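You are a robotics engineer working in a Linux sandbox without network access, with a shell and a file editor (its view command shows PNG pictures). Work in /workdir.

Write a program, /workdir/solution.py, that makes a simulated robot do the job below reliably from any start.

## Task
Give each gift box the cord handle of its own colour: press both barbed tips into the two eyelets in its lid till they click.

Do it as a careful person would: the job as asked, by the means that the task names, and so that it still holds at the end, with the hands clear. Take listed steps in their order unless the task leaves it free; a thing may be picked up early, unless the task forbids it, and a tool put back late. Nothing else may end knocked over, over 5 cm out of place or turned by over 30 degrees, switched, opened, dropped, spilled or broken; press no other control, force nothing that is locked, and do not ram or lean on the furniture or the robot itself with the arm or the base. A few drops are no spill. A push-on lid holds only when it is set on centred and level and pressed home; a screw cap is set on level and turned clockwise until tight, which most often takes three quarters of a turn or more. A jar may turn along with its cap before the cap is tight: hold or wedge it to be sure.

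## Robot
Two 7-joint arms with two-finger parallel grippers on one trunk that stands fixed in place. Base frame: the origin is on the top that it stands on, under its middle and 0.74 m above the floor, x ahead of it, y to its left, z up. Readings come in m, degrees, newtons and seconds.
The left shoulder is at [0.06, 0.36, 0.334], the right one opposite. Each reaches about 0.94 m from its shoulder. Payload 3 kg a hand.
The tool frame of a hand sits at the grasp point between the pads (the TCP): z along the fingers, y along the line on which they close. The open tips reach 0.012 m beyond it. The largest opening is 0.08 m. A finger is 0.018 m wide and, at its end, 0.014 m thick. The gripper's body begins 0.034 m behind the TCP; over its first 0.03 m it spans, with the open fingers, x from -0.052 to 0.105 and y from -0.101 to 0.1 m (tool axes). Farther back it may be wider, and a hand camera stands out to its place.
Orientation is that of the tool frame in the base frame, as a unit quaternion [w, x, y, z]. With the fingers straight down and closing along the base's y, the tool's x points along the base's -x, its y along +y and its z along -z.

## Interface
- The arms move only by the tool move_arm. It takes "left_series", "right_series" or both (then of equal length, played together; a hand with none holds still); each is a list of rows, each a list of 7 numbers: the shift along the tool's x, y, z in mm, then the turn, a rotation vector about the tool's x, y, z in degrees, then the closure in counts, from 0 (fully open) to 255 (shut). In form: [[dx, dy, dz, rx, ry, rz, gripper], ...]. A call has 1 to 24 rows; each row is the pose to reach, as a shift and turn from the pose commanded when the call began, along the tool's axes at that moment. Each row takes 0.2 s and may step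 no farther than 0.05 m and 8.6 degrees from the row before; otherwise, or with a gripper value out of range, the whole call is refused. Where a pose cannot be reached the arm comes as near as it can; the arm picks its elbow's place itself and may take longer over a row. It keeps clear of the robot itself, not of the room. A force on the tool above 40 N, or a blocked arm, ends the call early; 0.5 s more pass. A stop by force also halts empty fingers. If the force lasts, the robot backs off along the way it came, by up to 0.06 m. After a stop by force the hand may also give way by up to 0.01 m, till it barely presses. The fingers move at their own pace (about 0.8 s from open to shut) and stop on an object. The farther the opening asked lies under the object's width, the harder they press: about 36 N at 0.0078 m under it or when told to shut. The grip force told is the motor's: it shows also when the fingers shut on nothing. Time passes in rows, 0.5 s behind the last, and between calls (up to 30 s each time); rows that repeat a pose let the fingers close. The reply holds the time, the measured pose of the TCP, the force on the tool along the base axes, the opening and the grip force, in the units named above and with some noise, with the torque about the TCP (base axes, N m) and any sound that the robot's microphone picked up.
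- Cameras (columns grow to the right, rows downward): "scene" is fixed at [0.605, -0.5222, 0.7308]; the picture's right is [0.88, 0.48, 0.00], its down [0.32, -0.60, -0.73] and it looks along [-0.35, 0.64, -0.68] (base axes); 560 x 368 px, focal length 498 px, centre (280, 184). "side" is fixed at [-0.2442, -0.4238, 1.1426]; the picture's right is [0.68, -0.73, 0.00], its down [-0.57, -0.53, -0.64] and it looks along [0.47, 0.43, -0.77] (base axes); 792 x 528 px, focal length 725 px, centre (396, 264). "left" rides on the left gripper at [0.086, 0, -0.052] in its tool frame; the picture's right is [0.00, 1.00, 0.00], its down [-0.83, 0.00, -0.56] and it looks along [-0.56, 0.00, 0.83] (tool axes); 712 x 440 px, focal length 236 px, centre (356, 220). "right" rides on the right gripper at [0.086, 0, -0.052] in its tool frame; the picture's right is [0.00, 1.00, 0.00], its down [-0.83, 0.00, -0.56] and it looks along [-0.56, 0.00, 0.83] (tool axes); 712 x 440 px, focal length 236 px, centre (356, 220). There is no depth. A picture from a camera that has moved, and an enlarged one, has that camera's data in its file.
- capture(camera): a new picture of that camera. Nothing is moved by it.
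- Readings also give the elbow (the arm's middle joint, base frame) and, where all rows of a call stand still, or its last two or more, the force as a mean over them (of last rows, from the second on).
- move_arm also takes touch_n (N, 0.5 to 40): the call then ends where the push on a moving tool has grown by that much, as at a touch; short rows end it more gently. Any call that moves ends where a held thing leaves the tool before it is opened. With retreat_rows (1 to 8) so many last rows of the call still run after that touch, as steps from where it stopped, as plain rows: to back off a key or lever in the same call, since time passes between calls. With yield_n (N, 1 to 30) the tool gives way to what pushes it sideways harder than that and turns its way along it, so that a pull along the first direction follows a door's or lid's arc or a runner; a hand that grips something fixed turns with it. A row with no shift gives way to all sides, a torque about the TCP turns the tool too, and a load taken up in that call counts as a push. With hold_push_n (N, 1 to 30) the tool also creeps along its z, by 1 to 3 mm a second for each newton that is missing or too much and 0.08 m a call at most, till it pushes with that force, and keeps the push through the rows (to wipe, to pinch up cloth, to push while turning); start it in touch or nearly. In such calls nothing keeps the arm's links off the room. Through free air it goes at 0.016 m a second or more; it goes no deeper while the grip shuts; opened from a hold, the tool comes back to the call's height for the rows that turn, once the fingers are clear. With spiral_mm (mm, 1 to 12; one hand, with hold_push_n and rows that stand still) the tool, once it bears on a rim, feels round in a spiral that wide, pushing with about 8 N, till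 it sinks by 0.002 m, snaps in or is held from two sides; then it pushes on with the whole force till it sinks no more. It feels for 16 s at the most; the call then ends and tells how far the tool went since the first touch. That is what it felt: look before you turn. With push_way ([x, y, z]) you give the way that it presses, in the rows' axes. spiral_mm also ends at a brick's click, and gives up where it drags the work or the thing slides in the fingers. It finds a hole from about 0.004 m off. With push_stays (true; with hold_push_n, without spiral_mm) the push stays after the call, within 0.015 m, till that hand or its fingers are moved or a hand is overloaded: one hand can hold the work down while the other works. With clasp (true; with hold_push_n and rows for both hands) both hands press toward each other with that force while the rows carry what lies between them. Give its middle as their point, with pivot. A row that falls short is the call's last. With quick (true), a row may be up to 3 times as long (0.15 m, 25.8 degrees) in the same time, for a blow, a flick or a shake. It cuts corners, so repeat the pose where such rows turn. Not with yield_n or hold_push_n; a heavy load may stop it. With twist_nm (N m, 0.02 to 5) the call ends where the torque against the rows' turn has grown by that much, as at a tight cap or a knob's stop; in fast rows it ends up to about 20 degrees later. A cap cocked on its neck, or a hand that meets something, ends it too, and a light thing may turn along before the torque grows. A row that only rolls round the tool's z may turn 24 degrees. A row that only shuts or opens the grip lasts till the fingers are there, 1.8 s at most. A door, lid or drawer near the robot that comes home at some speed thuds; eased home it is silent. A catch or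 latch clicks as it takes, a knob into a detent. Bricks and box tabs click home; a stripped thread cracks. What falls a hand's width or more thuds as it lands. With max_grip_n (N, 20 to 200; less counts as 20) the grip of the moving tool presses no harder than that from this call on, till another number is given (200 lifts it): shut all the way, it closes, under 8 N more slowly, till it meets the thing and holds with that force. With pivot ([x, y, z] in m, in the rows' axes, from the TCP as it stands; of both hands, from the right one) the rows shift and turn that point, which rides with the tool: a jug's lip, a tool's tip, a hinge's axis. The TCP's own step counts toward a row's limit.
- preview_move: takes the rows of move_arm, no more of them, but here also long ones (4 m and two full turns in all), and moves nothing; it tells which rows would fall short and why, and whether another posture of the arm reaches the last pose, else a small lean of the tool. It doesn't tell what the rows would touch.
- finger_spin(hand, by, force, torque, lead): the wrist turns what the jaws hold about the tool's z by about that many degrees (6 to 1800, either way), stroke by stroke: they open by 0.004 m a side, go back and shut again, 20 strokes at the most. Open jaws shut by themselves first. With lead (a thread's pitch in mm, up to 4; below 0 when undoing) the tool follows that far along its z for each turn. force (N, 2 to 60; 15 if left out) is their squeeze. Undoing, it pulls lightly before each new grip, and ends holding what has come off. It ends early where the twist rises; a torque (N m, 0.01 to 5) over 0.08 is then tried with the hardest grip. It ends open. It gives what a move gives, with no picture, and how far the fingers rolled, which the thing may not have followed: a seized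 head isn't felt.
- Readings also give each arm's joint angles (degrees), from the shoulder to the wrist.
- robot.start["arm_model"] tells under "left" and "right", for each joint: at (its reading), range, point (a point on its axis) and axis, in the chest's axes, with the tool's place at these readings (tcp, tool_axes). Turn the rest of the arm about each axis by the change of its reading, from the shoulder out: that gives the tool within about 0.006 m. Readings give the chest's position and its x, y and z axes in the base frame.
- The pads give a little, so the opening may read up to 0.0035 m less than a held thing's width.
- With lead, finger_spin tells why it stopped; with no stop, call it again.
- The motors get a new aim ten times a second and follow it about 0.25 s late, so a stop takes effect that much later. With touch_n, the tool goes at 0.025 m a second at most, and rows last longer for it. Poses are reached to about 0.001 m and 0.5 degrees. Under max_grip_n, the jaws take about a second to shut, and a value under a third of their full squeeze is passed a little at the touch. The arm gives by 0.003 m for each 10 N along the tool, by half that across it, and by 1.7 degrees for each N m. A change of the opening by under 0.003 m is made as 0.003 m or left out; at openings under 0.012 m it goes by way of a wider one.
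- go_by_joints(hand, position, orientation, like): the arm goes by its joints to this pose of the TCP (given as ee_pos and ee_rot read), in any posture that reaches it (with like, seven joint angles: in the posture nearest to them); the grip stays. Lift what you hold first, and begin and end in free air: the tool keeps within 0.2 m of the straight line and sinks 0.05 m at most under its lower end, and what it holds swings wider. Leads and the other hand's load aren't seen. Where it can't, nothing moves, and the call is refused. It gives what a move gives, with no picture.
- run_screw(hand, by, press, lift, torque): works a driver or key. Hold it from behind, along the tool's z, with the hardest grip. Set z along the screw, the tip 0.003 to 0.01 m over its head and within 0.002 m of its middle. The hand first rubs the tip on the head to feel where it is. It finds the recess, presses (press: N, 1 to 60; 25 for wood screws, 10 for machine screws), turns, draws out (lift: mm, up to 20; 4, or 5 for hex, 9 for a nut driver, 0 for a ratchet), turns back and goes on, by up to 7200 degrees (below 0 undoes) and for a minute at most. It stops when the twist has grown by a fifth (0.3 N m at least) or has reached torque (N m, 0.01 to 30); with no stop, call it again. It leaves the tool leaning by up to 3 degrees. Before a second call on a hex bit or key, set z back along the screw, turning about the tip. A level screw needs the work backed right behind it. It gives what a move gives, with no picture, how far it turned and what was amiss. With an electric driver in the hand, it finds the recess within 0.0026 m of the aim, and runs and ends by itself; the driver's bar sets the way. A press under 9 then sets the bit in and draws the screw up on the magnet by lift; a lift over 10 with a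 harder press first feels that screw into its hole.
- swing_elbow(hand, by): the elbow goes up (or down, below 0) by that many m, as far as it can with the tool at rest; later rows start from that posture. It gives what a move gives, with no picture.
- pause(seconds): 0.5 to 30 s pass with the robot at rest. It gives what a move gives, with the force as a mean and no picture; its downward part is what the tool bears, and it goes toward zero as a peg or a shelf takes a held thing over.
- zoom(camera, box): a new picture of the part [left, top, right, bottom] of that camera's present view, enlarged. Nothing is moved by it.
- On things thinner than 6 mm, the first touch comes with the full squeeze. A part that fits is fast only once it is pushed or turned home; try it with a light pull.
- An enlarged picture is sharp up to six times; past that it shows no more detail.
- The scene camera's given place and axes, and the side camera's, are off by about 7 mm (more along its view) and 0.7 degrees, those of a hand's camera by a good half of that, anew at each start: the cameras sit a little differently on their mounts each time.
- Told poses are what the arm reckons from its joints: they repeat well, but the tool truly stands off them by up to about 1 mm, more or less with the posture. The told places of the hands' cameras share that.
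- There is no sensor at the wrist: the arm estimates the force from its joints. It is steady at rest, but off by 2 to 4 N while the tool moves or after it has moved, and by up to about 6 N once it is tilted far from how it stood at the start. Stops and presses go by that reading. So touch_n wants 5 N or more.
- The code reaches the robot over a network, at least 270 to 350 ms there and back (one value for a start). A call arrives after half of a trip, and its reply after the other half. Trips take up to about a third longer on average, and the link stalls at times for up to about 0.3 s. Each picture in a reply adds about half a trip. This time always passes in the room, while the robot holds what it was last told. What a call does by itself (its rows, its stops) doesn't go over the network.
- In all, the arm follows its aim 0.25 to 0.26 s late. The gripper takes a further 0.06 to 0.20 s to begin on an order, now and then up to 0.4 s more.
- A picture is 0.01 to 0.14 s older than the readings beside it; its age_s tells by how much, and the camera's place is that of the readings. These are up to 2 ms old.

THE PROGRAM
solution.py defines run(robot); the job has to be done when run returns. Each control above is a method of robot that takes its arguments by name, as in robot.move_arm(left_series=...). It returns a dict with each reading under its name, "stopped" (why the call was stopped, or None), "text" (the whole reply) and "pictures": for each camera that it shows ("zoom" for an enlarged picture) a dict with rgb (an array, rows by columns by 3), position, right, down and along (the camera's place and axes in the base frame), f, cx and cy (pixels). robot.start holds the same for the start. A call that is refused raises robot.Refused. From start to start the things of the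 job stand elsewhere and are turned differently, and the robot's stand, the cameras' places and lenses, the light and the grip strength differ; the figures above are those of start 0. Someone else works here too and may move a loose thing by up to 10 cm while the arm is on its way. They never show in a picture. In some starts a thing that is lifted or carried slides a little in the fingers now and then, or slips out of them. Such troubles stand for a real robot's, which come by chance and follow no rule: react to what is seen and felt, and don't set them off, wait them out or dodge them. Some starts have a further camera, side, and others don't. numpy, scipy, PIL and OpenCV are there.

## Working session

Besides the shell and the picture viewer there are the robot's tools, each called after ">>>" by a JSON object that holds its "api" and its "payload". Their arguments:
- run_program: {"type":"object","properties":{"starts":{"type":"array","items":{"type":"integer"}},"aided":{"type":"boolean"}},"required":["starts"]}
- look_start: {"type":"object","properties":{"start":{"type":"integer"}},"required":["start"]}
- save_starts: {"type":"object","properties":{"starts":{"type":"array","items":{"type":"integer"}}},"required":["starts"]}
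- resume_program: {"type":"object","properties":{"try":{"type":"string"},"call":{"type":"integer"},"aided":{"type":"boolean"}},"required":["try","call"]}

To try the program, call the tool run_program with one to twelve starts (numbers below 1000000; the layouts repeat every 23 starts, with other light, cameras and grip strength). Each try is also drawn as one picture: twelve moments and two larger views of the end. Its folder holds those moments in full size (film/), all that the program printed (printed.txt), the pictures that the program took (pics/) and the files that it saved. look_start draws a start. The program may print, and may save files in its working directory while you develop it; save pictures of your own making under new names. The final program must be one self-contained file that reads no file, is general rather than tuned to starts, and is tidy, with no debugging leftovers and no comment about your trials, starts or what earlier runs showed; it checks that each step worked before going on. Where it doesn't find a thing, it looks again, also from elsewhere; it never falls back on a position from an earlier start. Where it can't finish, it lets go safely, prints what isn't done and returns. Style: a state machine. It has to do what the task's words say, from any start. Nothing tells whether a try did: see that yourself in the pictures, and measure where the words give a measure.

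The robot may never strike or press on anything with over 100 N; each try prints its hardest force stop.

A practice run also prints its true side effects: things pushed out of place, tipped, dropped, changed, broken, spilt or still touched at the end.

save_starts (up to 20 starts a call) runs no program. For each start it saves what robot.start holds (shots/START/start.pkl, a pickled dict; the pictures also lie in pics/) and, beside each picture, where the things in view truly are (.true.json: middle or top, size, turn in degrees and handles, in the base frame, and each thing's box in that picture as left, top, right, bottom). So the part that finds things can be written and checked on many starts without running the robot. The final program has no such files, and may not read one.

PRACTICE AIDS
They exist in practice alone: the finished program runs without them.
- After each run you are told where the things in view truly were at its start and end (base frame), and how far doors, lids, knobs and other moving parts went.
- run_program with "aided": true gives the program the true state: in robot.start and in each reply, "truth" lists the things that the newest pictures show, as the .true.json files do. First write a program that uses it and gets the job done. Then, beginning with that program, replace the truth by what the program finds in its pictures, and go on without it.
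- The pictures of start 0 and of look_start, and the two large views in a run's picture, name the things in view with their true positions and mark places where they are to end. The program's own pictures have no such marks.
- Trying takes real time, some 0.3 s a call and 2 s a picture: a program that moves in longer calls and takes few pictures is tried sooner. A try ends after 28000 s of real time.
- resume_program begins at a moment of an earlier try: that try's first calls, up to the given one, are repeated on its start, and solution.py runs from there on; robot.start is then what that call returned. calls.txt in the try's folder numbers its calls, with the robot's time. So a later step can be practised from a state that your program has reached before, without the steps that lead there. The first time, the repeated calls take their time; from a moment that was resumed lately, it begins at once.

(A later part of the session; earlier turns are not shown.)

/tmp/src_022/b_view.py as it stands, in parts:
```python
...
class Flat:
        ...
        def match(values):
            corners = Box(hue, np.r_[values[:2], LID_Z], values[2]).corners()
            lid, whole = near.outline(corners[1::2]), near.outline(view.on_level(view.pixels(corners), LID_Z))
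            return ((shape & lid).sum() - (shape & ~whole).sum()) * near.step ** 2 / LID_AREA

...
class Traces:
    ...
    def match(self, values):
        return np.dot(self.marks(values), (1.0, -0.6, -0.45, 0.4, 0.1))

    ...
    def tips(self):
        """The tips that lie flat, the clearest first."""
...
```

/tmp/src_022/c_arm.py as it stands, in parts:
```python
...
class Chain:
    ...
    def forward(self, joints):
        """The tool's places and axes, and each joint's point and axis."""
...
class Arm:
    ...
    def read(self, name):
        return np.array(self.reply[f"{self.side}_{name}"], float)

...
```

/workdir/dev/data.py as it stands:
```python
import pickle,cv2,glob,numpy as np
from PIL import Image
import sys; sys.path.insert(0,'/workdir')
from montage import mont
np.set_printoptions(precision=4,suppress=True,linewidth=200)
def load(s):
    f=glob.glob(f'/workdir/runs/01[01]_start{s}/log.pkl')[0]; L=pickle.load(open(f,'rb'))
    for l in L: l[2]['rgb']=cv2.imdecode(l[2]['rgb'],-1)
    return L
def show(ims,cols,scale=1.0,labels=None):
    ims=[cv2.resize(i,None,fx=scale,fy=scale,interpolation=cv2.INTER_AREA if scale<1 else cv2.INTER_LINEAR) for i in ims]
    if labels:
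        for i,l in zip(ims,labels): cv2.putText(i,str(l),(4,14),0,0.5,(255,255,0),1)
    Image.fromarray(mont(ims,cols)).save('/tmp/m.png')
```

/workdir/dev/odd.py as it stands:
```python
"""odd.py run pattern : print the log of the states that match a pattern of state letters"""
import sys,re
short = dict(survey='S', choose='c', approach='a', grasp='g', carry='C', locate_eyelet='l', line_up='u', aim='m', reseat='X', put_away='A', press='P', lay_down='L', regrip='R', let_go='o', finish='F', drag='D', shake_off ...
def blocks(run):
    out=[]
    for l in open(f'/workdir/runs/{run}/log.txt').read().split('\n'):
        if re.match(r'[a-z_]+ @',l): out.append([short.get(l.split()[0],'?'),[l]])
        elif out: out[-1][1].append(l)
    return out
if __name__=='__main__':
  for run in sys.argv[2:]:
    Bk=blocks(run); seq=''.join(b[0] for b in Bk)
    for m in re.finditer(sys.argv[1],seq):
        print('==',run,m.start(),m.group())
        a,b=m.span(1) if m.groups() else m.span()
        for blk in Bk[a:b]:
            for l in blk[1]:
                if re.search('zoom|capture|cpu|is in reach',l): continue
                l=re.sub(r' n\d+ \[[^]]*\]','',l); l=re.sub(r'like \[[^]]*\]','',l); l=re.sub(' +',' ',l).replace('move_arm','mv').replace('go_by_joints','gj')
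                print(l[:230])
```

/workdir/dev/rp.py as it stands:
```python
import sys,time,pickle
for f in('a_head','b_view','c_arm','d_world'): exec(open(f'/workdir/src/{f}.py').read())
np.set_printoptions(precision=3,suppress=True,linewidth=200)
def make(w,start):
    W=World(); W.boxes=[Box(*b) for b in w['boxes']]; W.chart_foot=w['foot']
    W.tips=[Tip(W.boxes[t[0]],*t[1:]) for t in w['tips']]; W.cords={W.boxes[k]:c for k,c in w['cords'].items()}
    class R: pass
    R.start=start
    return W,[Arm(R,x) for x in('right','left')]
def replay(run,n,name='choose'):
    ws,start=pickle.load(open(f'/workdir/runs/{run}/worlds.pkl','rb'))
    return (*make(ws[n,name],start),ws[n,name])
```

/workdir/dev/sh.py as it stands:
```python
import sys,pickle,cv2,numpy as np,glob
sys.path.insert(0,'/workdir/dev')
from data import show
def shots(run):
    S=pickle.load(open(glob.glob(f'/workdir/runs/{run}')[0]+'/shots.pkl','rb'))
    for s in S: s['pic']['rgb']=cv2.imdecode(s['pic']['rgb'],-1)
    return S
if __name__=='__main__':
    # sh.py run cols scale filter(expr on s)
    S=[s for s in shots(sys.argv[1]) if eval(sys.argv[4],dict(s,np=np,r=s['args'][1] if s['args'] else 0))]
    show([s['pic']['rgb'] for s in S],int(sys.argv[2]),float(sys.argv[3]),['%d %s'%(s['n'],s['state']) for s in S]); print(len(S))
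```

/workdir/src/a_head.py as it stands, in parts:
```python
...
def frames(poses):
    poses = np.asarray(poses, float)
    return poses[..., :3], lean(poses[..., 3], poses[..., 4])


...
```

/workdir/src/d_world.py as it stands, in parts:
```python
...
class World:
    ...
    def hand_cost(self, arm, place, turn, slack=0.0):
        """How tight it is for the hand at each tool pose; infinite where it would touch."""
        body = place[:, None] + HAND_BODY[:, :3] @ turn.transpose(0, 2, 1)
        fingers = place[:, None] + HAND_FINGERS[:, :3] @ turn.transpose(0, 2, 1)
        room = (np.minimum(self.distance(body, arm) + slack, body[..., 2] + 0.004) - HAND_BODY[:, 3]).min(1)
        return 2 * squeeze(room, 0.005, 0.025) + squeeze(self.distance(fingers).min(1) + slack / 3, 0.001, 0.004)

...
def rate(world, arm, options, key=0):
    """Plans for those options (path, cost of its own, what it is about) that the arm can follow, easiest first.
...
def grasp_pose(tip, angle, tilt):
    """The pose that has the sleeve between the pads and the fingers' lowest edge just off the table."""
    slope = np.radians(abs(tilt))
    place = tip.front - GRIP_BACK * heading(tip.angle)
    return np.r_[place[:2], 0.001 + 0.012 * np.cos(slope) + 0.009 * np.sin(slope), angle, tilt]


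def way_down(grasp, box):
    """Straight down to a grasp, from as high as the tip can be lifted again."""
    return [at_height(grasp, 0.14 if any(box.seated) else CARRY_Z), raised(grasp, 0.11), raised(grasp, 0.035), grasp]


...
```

```bash
cd /workdir && python dev/sh.py 023_start73 3 0.7 "176<=n<=195" && cp /tmp/m.png /tmp/m1.png; python dev/sh.py 023_start34 3 0.7 "state=='regrip'"; cp /tmp/m.png /tmp/m2.png; python dev/odd.py 'Scag(ClumPoS)cagClumPoScagClumPoScScSF' 023_start75 | grep -E "plan|tips|gj|locate|mv.*0\.[123]... *\]" | cut -c1-200;  grep -E "plan|tips" runs/023_start75/log.txt | cut -c1-200
```

```text
4
3
 #136 244.9 mv r -> [0.3188 0.0879 0.341 ] F [ 0.1 -1. -1. ] w 0.0115 q [ 67. -7. 5. 130. -50. 62. -70.]
 #138 252.1 gj r -> [ 0.2772 -0.4349 0.3198] F [ 1.3 1. -0.1] w 0.0115 q [ -37. -56. 12. 163. 14. 84. -164.]
 plan right hue 140 cost 3.8 first [ 0.277 -0.435 0.32 130. 11.933] last [ 0.439 -0.356 0.145 130. 46.933] about 0
locate_eyelet @252.1 #139
 #143 256.5 mv r -> [ 0.2764 -0.4349 0.2449] F [ 1.2 -0.1 -0.2] w 0.0115 q [ -37. -46. 14. 169. 17. 73. -166.]
 #144 258.4 mv r -> [ 0.3185 -0.399 0.1701] F [ 1.2 0.7 -0.7] w 0.0115 q [ -34. -17. 16. 161. 22. 65. -164.]
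 #145 260.0 mv r -> [ 0.3648 -0.3608 0.1247] F [ 0.9 1.5 -0.4] w 0.0115 q [ -31. 3. 18. 151. 26. 64. -162.]
 #146 261.5 mv r -> [ 0.4107 -0.3225 0.1193] F [ 3.2 0.8 -0.7] w 0.0115 q [ -28. 13. 20. 141. 28. 67. -158.]
 #160 280.4 mv r -> [ 0.4392 -0.357 0.1441] F [ 3.1 3.4 -1.5] w 0.0285 q [ -33. 13. 21. 135. 24. 73. -156.]
 #161 281.7 mv r -> [ 0.4382 -0.3564 0.1997] F [ 1.9 0.8 -0.7] w 0.0285 q [ -33. 6. 21. 135. 25. 80. -155.]
 #162 287.6 gj r -> [0.363 0.0003 0.4213] F [ 1.6 0.6 -0.9] w 0.0285 q [ 39. -7. 5. 112. 14. 90. 42.]
 tips -31 [ 0.214 -0.126 0.006] -2 s1.09 c0; -31 [ 0.212 -0.185 0.006] -1 s1.08 c0; 140 [ 0.266 -0.409 0.006] -111 s1.18 c0
  tips -90 [ 0.321 -0.149  0.006] -27 s1.20 c0; -90 [ 0.346 -0.095  0.006] -27 s1.18 c0; -31 [ 0.215 -0.125  0.006] -1 s1.13 c0; -31 [ 0.214 -0.185  0.006] -1 s1.11 c0; 140 [0.339 0.085 0.006] -10 s1.
  plan right hue -90 cost 2.7 first [  0.329  -0.087   0.34  153.118 -43.   ] last [  0.329  -0.087   0.016 153.118 -43.   ] about 
  plan right hue -90 cost 2.6 first [ 0.262  0.152  0.32  70.    12.433] last [ 0.419  0.08   0.145 70.    47.433] about 1
  tips -90 [0.287 0.175 0.006] -152 s1.14 c0; -31 [ 0.215 -0.125  0.006] -1 s1.11 c0; -31 [ 0.213 -0.185  0.006] -2 s1.06 c0; 140 [0.337 0.085 0.006] -10 s1.15 c0; 140 [0.324 0.027 0.006] -13 s1.13 c0
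  plan right hue -90 cost 0.2 first [ 0.303  0.184  0.14  28.016  0.   ] last [ 0.303  0.184  0.013 28.016  0.   ] about 
  plan right hue -90 cost 0.2 first [ 0.303  0.184  0.14  28.016  0.   ] last [ 0.303  0.184  0.013 28.016  0.   ] about 
  plan right hue -90 cost 3.2 first [  0.347   0.244   0.12  325.      0.387] last [  0.348   0.243   0.14  325.    -43.   ] about 
  plan right hue -90 cost 1.8 first [ 0.456  0.058  0.171 40.    46.831] last [ 0.422  0.03   0.145 40.    46.831] about 0
  tips -31 [ 0.215 -0.126  0.006] -3 s1.10 c0; -31 [ 0.213 -0.186  0.006] -2 s1.07 c0; 140 [0.325 0.027 0.006] -10 s1.15 c0; 140 [0.337 0.085 0.006] -10 s1.15 c0
  plan right hue 140 cost 3.3 first [  0.318   0.089   0.34  170.27  -43.   ] last [  0.318   0.089   0.016 170.27  -43.   ] about 
  plan right hue 140 cost 3.8 first [  0.277  -0.435   0.32  130.     11.933] last [  0.439  -0.356   0.145 130.     46.933] about 0
  tips -31 [ 0.214 -0.126  0.006] -2 s1.09 c0; -31 [ 0.212 -0.185  0.006] -1 s1.08 c0; 140 [ 0.266 -0.409  0.006] -111 s1.18 c0
  plan left hue -31 cost 3.7 first [  0.195  -0.125   0.34  177.977 -36.   ] last [  0.195  -0.125   0.016 177.977 -36.   ] about 
  plan left hue -31 cost 2.4 first [  0.252  -0.019   0.32  -70.     18.748] last [  0.408  -0.003   0.141 -70.     53.748] about 1
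  tips -31 [ 0.254 -0.116  0.006] -166 s1.13 c0; 140 [ 0.268 -0.41   0.006] -107 s1.14 c0
  plan left hue -31 cost 0.6 first [  0.273  -0.111   0.14   14.157 -43.   ] last [  0.273  -0.111   0.016  14.157 -43.   ] about 
  plan left hue -31 cost 4.0 first [  0.443  -0.122   0.172 -30.     47.164] last [  0.405  -0.1     0.146 -30.     47.164] about 0
  tips 140 [ 0.268 -0.41   0.006] -108 s1.16 c0
  plan left hue -31 cost 4.0 first [  0.443  -0.122   0.172 -30.     47.164] last [  0.405  -0.1     0.146 -30.     47.164] about 0
  tips 140 [ 0.267 -0.41   0.006] -110 s1.17 c0
  plan left hue -31 cost 4.0 first [  0.443  -0.122   0.172 -30.     47.164] last [  0.405  -0.1     0.146 -30.     47.164] about 0
  tips 140 [ 0.267 -0.41   0.006] -110 s1.17 c0
```

View /tmp/m1.png

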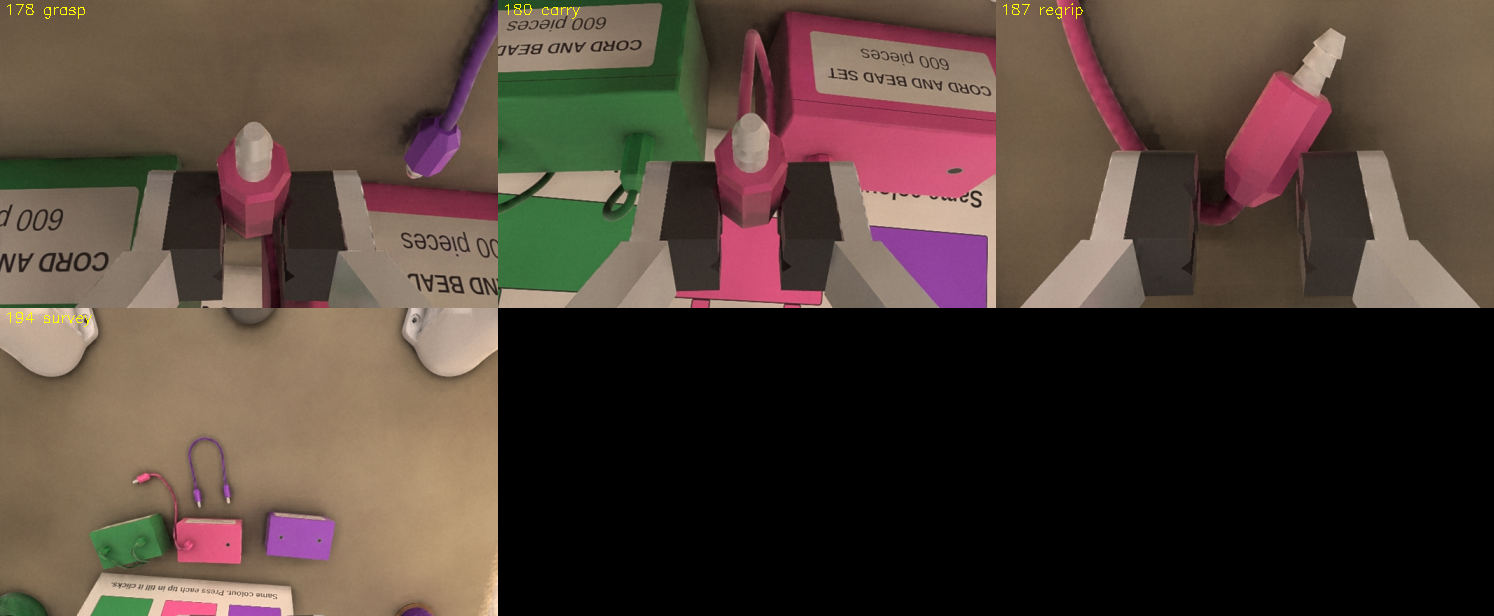

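View /tmp/m2.png

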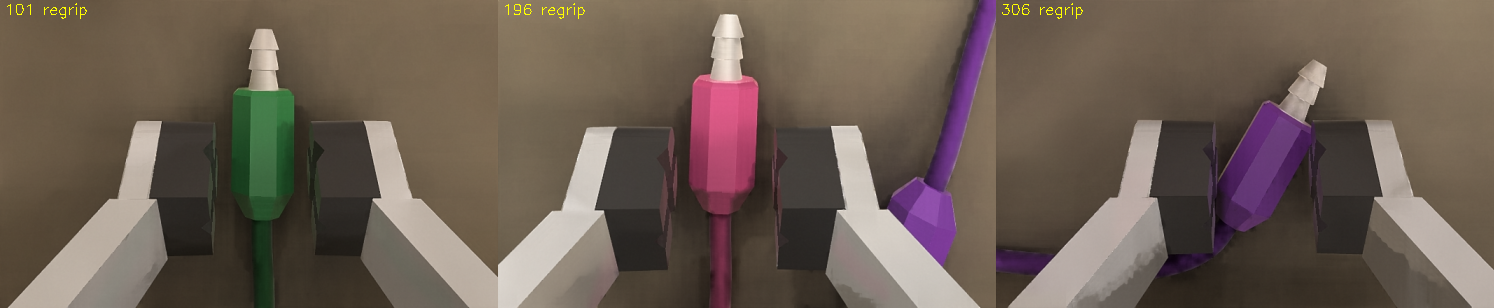

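```bash
cd /workdir && cat > dev/x1.py <<'EOF'
exec(open('/workdir/dev/rp.py').read())
for run,n in(('023_start73',278),('023_start75',245),('023_start77',305)):
    W,arms,w=replay(run,n); tip=W.tips[0]; print(run,tip.front,tip.angle)
    for arm in arms:
        for turn in (180,0):
            print(' ',arm.side,'turn',turn)
            for yaw in (-40,-30,-15,0,15,30,40):
                row=''
                for tilt in (-50,-42,-28,-14,0,14,24,32):
                    g=grasp_pose(tip,tip.angle+turn+yaw,tilt)
                    h=W.hand_cost(arm,*frames([g]))[0]
                    p=rate(W,arm,[(way_down(g,tip.box),0,None)],key=3)
                    row+=' %5s'%('hand' if np.isinf(h) else '%.1f'%p[0].cost if p else '-')
                if any(c.isdigit() for c in row) or yaw==0: print('   %4d'%yaw,row)
print(arms[0].chain.low,arms[0].chain.high); print(arms[0].chain.forward(np.zeros((1,7)))[2])
EOF
OMP_NUM_THREADS=1 python dev/x1.py; grep -h "would meet" runs/0[12]*/log.txt | cut -c1-260 | awk '{$1="";$2=""; print}' | sort | uniq -c | sort -rn | head -20
```

```text
023_start73 [ 0.317 -0.223  0.006] -68.02137885654219
  right turn 180
      0   hand  hand  hand  hand  hand  hand  hand  hand
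     15    1.7   2.2   2.4     -     -  hand  hand  hand
     30    2.2     -     -     -  hand  hand  hand  hand
     40      -     -   1.1   1.3  hand  hand  hand  hand
  right turn 0
      0   hand  hand  hand  hand  hand  hand  hand  hand
     40   hand  hand  hand   1.9     -   1.4   1.1  hand
  left turn 180
      0   hand  hand  hand  hand  hand  hand  hand  hand
     15    1.7   1.6   1.5   1.7   1.3  hand  hand  hand
     30    1.3   0.2   0.1   0.7  hand  hand  hand  hand
     40    1.3   0.2   0.0   0.0  hand  hand  hand  hand
  left turn 0
      0   hand  hand  hand  hand  hand  hand  hand  hand
     15   hand  hand  hand  hand   1.3   1.7   1.4  hand
     30   hand  hand  hand  hand   1.7   0.7   0.2  hand
     40   hand  hand  hand   1.1   0.1   0.0   0.1  hand
023_start75 [ 0.268 -0.41   0.006] -107.96137196467623
  right turn 180
    -40   hand   1.8     -     -     -     -     -  hand
    -30   hand   1.5     -     -     -     -     -  hand
    -15   hand   1.2     -     -     -     -     -  hand
      0   hand  hand     -     -     -     -     -  hand
     30   hand  hand  hand   3.6     -     -     -  hand
     40   hand   3.9  hand   2.8  hand     -     -  hand
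  right turn 0
      0   hand  hand     -     -     -     -     -  hand
     30   hand  hand     -     -     -   3.4  hand  hand
     40   hand  hand     -     -  hand   3.7   3.2  hand
  left turn 180
    -40   hand   1.4   0.0   0.3   2.1  hand  hand  hand
    -30   hand   0.9   0.0   0.6  hand  hand  hand  hand
    -15   hand   0.8   2.0  hand  hand  hand  hand  hand
      0   hand  hand  hand  hand  hand  hand  hand  hand
  left turn 0
      0   hand  hand  hand  hand  hand  hand  hand  hand
023_start77 [0.182 0.205 0.006] -146.2542611637989
  right turn 180
    -40   hand   1.1   0.6  hand  hand  hand  hand  hand
    -30   hand   1.0   0.6  hand  hand  hand  hand  hand
      0   hand  hand  hand  hand  hand  hand  hand  hand
  right turn 0
      0   hand  hand  hand  hand  hand  hand  hand  hand
     40      -   2.0  hand  hand  hand  hand  hand  hand
  left turn 180
    -40   hand   1.8     -     -     -     -     -  hand
    -30   hand   1.8     -     -     -     -     -  hand
      0   hand  hand     -     -     -   2.1     -  hand
     15   hand  hand  hand   2.8     -     -     -  hand
     30   hand  hand  hand   3.3     -     -     -  hand
     40   hand  hand  hand   3.1     -     -     -  hand
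  left turn 0
      0      -     -     -     -     -     -  hand  hand
     30    2.2     -     -     -     -     -  hand  hand
     40    2.0   1.3     -     -     -     -     -  hand
[-164.  -99. -164.    6. -164.  -33. -209.] [164.  99. 164. 174. 164. 179. 119.]
[[[ 0.06  -0.36   0.334]
  [ 0.06  -0.36   0.334]
  [ 0.06  -0.36   0.65 ]
  [ 0.143 -0.36   0.65 ]
  [ 0.06  -0.36   1.034]
  [ 0.06  -0.36   1.034]
  [-0.028 -0.36   1.141]]]
     15   preview_move l left hand would fall short: row 2, 3 (row 2: the arm would meet the robot's body; short by 0.07 m and 0.0 degrees; no clear posture reaches the last pose from here; it does with the tool turned by [3.
      3   preview_move l left hand would fall short: row 1, 2, 3 (row 1: the arm would meet the other arm; short by 0.12 m and 0.0 degrees; no clear posture reaches the last pose from h
      2   preview_move l left hand would fall short: row 1, 2, 3 (row 1: the arm would meet the other arm; short by 0.104 m and 0.0 degrees; another posture of the arm reaches the last
      2   preview_move l left hand would fall short: row 1, 2, 3 (row 1: the arm would meet the other arm; short by 0.103 m and 0.0 degrees; another posture of the arm reaches the last
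      1   preview_move r right hand would fall short: row 1, 2, 3 (row 1: the arm would meet the other arm; short by 0.071 m and 0.0 degrees; another posture of the arm reaches the last pose)
      1   preview_move r right hand would fall short: row 1, 2, 3 (row 1: the arm would meet the other arm; short by 0.069 m and 0.0 degrees; another posture of the arm reaches the last pose)
      1   preview_move r right hand would fall short: row 1, 2, 3 (row 1: the arm would meet the other arm; short by 0.066 m and 0.0 degrees; another posture of the arm reaches the last pose)
      1   preview_move r right hand would fall short: row 1, 2, 3 (row 1: the arm would meet the other arm; short by 0.064 m and 0.0 degrees; another posture of the arm reaches the last pose)
      1   preview_move l left hand would fall short: row 4, 5, 6 (row 4: the arm would meet the robot's body; short by 0.029 m and 2.0 degrees; another posture of the arm reaches the last pose)
      1   preview_move l left hand would fall short: row 2 (row 2: the arm would meet the robot's body; short by 0.01 m and 0.0 degrees; another posture of the arm reaches the last pose)
      1   preview_move l left hand would fall short: row 2 (row 2: the arm would meet the robot's body; short by 0.009 m and 0.0 degrees; another posture of the arm reaches the last pose)
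      1   preview_move l left hand would fall short: row 1, 2, 3, 4, 5, 6 (row 1: the arm would meet the other arm; short by 0.037 m and 3.0 degrees; another posture of the arm reaches
      1   preview_move l left hand would fall short: row 1, 2, 3, 4, 5, 6 (row 1: the arm would meet the other arm; short by 0.009 m and 1.0 degrees; another posture of the arm reaches
      1   preview_move l left hand would fall short: row 1, 2, 3 (row 1: the arm would meet the other arm; short by 0.122 m and 0.0 degrees; no clear posture reaches the last pose from
      1   preview_move l left hand would fall short: row 1, 2, 3 (row 1: the arm would meet the other arm; short by 0.057 m and 0.0 degrees; another posture of the arm reaches the last pose)
```

```bash
cd /workdir && for r in 013_start1 016_start8 021_start77; do echo == $r; grep -B14 -A12 "held thing left" runs/$r/log.txt | grep -vE "zoom|capture|cpu|in reach" | sed 's/ n[0-9]* \[[^]]*\]//; s/like \[[^]]*\]//; s/  */ /g' | cut -c1-210; tail -1 runs/$r/printed.txt; done; grep -h "    tip \[" runs/023_*/log.txt | sed 's/.* s//' | sort -n | head -12 | tr '\n' ' '
```

```text
== 013_start1
 #345 625.0 move_arm r -> [ 0.2817 -0.1417 0.051 ] F [ 0. 0.3 -2.1] w 0.0278 q [ 44. 13. 14. 157. -67. 49. -13.]
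 #347 627.8 move_arm r -> [ 0.2823 -0.1415 0.0179] F [-1. -1.6 4.7] w 0.0277 q [ 45. 21. 13. 153. -72. 48. -7.]
grasp @627.8 #347
 #348 629.4 move_arm r -> [ 0.2834 -0.1404 0.0179] F [1.3 0. 7.1] w 0.0115 q [ 45. 21. 13. 153. -72. 48. -7.]
 #349 630.4 move_arm r -> [ 0.282 -0.142 0.0477] F [-0.8 -0.1 -3. ] w 0.0115 q [ 44. 14. 15. 156. -66. 49. -12.]
 hold [15.0748 0. 29.2523] 42.1 -> None
carry @630.4 #350
 #351 633.5 move_arm r -> [ 0.2822 -0.141 0.3404] F [-0.7 1. -2. ] w 0.0115 q [ 52. -36. 14. 154. -32. 79. -60.]
 hold [15.0748 0. 29.2523] 42.1 -> None
 #353 637.0 go_by_joints r -> [ 0.2796 -0.0538 0.3137] F [ 0.3 0.5 -2.6] w 0.0000 q [ 45. -22. 16. 143. -10. 71. -48.] STOPPED stopped (right hand): the held thing left the tool; the commanded pose is now the m
 plan right hue -22 cost 5.2 first [ 0.33 0.052 0.32 70. 12.885] last [ 0.402 -0.142 0.145 70. 47.885] about 0
carry @637.0 #353
 #354 638.0 move_arm r -> [ 0.2797 -0.0542 0.3413] F [-0.4 -0.4 -3.2] w 0.0000 q [ 45. -24. 15. 140. -10. 75. -49.] <heard: thud>
 plan right hue -22 cost 5.2 first [ 0.33 0.052 0.32 70. 12.885] last [ 0.402 -0.142 0.145 70. 47.885] about 0
let_go @638.0 #354
 #355 639.9 move_arm r -> [ 0.2797 -0.0542 0.3409] F [-0.5 -0.6 -2.1] w 0.0280 q [ 45. -24. 15. 140. -10. 75. -49.]
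survey @639.9 #355
 #356 643.1 go_by_joints r -> [0.3632 0.0005 0.4214] F [ 0. -0.3 -0.7] w 0.0280 q [ 38. -7. 6. 112. 14. 90. 42.]
654 s ScagCLo ScagCLo ScagCLo ScagCLo ScagClmPo ScagCLo ScagCLo ScagCLo ScagCLo ScagClmPo Scao Scao Scao Scao ScaScao Scao ScagCCo ScScSF [2, 0, 0]
== 016_start8
 hold [19.9245 -0.1634 22.9742] 18.5 -> [19.7805 -0.2309 22.8013] 18.5
 plan right hue 130 cost 6.3 first [ 0.241 -0.254 0.32 165. 27.221] last [ 0.329 -0.156 0.129 90. 62.221] about 0
lay_down @216.2 #98
 #99 236.7 go_by_joints r -> [ 0.2997 -0.36 0.6851] F [0. 0.3 0.6] w 0.0109 q [ -0. -40. 0. 100. 0. 120. -0.]
 #100 go_by_joints REFUSED it found no way there; nothing moved
 #101 238.1 go_by_joints r -> [ 0.2996 -0.3598 0.6851] F [-0.1 0.4 0.6] w 0.0109 q [ -0. -40. 0. 100. 0. 120. -0.]
 #102 go_by_joints REFUSED it found no way there; nothing moved
 #103 241.3 go_by_joints r -> [ 0.3645 -0.2392 0.6776] F [ 1.8 -0.5 4.2] w 0.0109 q [ 63. -48. -12. 114. -34. 95. -30.]
 #104 go_by_joints REFUSED it found no way there; nothing moved
 #105 243.6 go_by_joints r -> [ 0.3328 -0.1582 0.6925] F [-0.2 -0.4 0.7] w 0.0109 q [ 46. -51. 2. 124. -24. 72. -69.]
 #106 go_by_joints REFUSED it found no way there; nothing moved
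 #107 249.1 go_by_joints r -> [0.2753 0.2186 0.3199] F [-0.7 0. 1.8] w 0.0109 q [32. 21. 37. 97. 5. 73. 67.]
 #109 252.8 move_arm r -> [0.1876 0.0986 0.0678] F [-0.6 0.7 1.4] w 0.0000 q [ 33. 25. 36. 137. 6. 29. 62.] STOPPED stopped in row 14 (right hand): the held thing left the tool; the commanded pose is now the me
 #110 255.7 move_arm r -> [0.1735 0.0796 0.0219] F [1.4 0.3 2.4] w 0.0000 q [ 36. 30. 32. 140. 4. 22. 62.]
 plan right hue 130 cost 7.3 first [ 0.276 0.218 0.32 360. -18.539] last [ 0.179 0.08 0.14 360. -36. ] about 
regrip @255.7 #110
 #111 257.5 move_arm r -> [0.1737 0.0797 0.022 ] F [1.4 0.3 2.3] w 0.0180 q [ 36. 30. 32. 140. 4. 22. 62.]
 #112 259.1 move_arm r -> [0.1798 0.0808 0.018 ] F [-0.6 0.6 7.4] w 0.0178 q [ 22. 40. 40. 133. 11. 35. 49.]
grasp @259.1 #112
 #113 260.9 move_arm r -> [0.1802 0.0815 0.0179] F [-2.3 1.5 5.2] w 0.0000 q [ 23. 40. 40. 132. 10. 35. 50.]
let_go @260.9 #113
 #114 263.2 move_arm r -> [0.1803 0.0815 0.0184] F [-0.1 0.6 1.6] w 0.0279 q [ 22. 40. 40. 132. 11. 35. 50.]
1303 s ScagClClClClCLRgClClCLRgo ScagCClmPLRgClClmPLRgClClmPLRgClClmPLRgClClmPLo ScagC [0, 0, 0]
== 021_start77
 hold [21.0488 0. 28.0028] 36.0 -> [21.3365 0.27 28.3324] 36.0
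 #474 go_by_joints REFUSED it found no way there; nothing moved
 #475 722.1 go_by_joints r -> [0.3396 0.1361 0.136 ] F [ 0. 0.5 -0.4] w 0.0108 q [ 100. 26. -29. 127. -77. 43. -101.]
 #476 go_by_joints REFUSED it found no way there; nothing moved
 #477 724.5 go_by_joints r -> [0.3418 0.1509 0.1488] F [ 0.5 -3.2 1. ] w 0.0108 q [ 112. 27. -46. 129. -104. 27. -144.]
 #478 726.6 go_by_joints r -> [0.3363 0.1163 0.1743] F [ 2. 0.1 -1.1] w 0.0108 q [ 131. 33. -70. 130. -130. 7. -185.]
 plan right hue -22 cost 7.0 first [ 0.336 0.116 0.174 30. 54.046] last [ 0.294 0.092 0.143 30. 54.046] about 1
locate_eyelet @726.6 #479
 hold [21.3365 0.27 28.3324] 36.0 -> [20.0453 0.7583 32.2707] 37.0
 #483 730.4 move_arm r -> [0.3343 0.1147 0.1232] F [ 0.4 -1.2 1.1] w 0.0000 q [ 121. 35. -58. 129. -135. 12. -178.] STOPPED stopped in row 3 (right hand): the held thing left the tool; the commanded pose is now
 boxes -79 [0.3517 0.2501] 83.9 [1 0] m9; -22 [0.3461 0.0862] 90.2 [1 0] m2; 130 [ 0.3286 -0.0542] 93.7 [1 1] m0
carry @730.4 #483
 plan right hue -22 cost 7.0 first [ 0.336 0.116 0.174 30. 54.046] last [ 0.294 0.092 0.143 30. 54.046] about 1
let_go @730.4 #483
 #484 732.2 move_arm r -> [0.3342 0.1147 0.1232] F [-1. 0.7 0.4] w 0.0281 q [ 121. 35. -58. 129. -135. 12. -178.]
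 #485 733.5 move_arm r -> [0.3335 0.1154 0.2005] F [ 0.5 -0.7 -1.2] w 0.0281 q [ 136. 33. -77. 130. -129. 2. -188.]
survey @733.5 #485
 #486 740.1 go_by_joints r -> [0.3629 0.0001 0.4213] F [-0.5 -1.3 -1.5] w 0.0281 q [ 88. -10. -40. 113. 8. 88. 47.]
841 s ScagClumPo ScagClumPo ScagCLRgClumPmPmPmPmPmPmPmPmPAo ScagClumPo ScagCLo ScagCLo ScagCLo ScagCLo ScagCLo ScagCLRgClumPo ScagCLo ScagCLRgClCo ScagCLRgClumPo ScScSF [2, 1, 2]
0.58 0.63 0.89 1.00 1.03 1.05 1.06 1.09 1.12 1.13 1.13 1.13 
```

```bash
cd /workdir && cat > dev/slides.py <<'EOF'
import re,glob,sys,numpy as np
for f in sorted(glob.glob('/workdir/runs/%s*/log.txt'%sys.argv[1])):
    st=None; prev=None; out=[]; pressed=False
    for l in open(f):
        m=re.match(r'([a-z_]+) @\S+ #(\d+)',l)
        if m:
            st=m.group(1); n=m.group(2)
            if st=='grasp': pressed=False
            if st=='press': pressed=True
        m=re.search(r'hold \[(.*?)\] (\S+) -> \[(.*)\] (.*)',l)
        if m and st!='grasp' and not pressed:
            a=np.array(m.group(1).split(),float); b=np.array(m.group(3).split(),float); ds=float(m.group(4))-float(m.group(2))
            if np.linalg.norm((a-b)[::2])>2.0 or abs(ds)>4: out.append('%s#%s(%.1f,%.1f,%.0f)'%(st[:3],n,b[0]-a[0],b[2]-a[2],ds))
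        if 'hold' in l and '-> None' in l and st!='reseat': out.append('%s#%s None'%(st[:3],n))
    print(f.split('/')[-2],' '.join(out))
EOF
python dev/slides.py 02
```

```text
020_start1 loc#107(2.7,3.0,0) loc#230 None
020_start10 
020_start11 
020_start2 
020_start3 
020_start31 loc#199 None loc#252 None lin#256 None
020_start4 loc#158(1.3,1.8,0) loc#287 None aim#293 None
020_start5 
020_start6 
020_start7 loc#129(1.5,1.6,0)
020_start8 loc#46 None loc#171 None lin#177 None car#179 None loc#207(1.2,-0.9,-7)
020_start9 car#41(1.3,1.9,-0) loc#171(1.6,1.8,0)
021_start23 
021_start24 loc#96(2.5,-1.7,-1) loc#134(2.7,0.1,-0) loc#221(1.4,1.6,0)
021_start25 loc#129(2.2,0.6,0) loc#207(1.4,1.7,0) lin#211(-1.3,1.7,2)
021_start26 
021_start27 loc#85(3.3,-0.3,-0) loc#262(-1.8,1.7,0)
021_start28 lin#48(0.8,-2.1,-0)
021_start29 loc#168(2.9,-0.2,-1) loc#205(2.9,-0.9,-1)
021_start30 loc#93(-2.0,0.7,0)
021_start32 lin#150(1.7,-1.4,-1) lin#187(-2.1,1.7,0)
021_start33 loc#93(1.6,1.9,0)
021_start34 aim#375(-1.2,1.6,0) gra#427 None car#430 None
021_start77 lin#170(-1.4,1.4,-2) car#276(-1.8,0.9,0) loc#479(-1.3,3.9,1)
022_start23 car#41(-0.3,2.0,-2) lin#203(-1.0,2.0,0) loc#249(-2.5,2.1,0)
022_start28 loc#46(2.2,-0.4,0) aim#94(-2.1,1.2,2)
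022_start34 
022_start47 
022_start48 loc#97(2.9,0.1,-1) loc#136(2.7,0.3,0) aim#195(2.3,-1.9,-1)
022_start49 loc#129(1.9,0.8,1)
022_start50 car#121(-0.2,2.2,-2) lin#152(1.3,1.6,0)
022_start51 
022_start52 loc#146(0.3,3.3,-1) lin#192(-1.3,2.7,-2) gra#218 None car#221(4.7,0.0,0)
022_start53 lin#242(0.7,2.3,-2)
022_start55 
022_start77 
023_start23 loc#223(-1.5,2.8,-1)
023_start34 
023_start53 loc#45(1.5,1.7,0) loc#95(-1.3,2.7,0) lin#266(1.4,2.6,-2)
023_start70 
023_start71 loc#48(2.4,-1.0,0) car#288(1.9,-1.9,-2)
023_start72 loc#85(1.7,-1.4,-1) loc#167(2.1,-0.5,0)
023_start73 loc#142(1.5,1.9,0)
023_start74 loc#182(1.4,1.8,0) loc#320(1.3,1.6,0)
023_start75 loc#179(0.4,-1.0,-5) loc#220(1.9,2.2,0)
023_start77 loc#101(2.3,-0.8,-1) loc#158(1.0,-0.4,-5)
023_start78 
023_start79 loc#57(0.8,0.6,-4)
```

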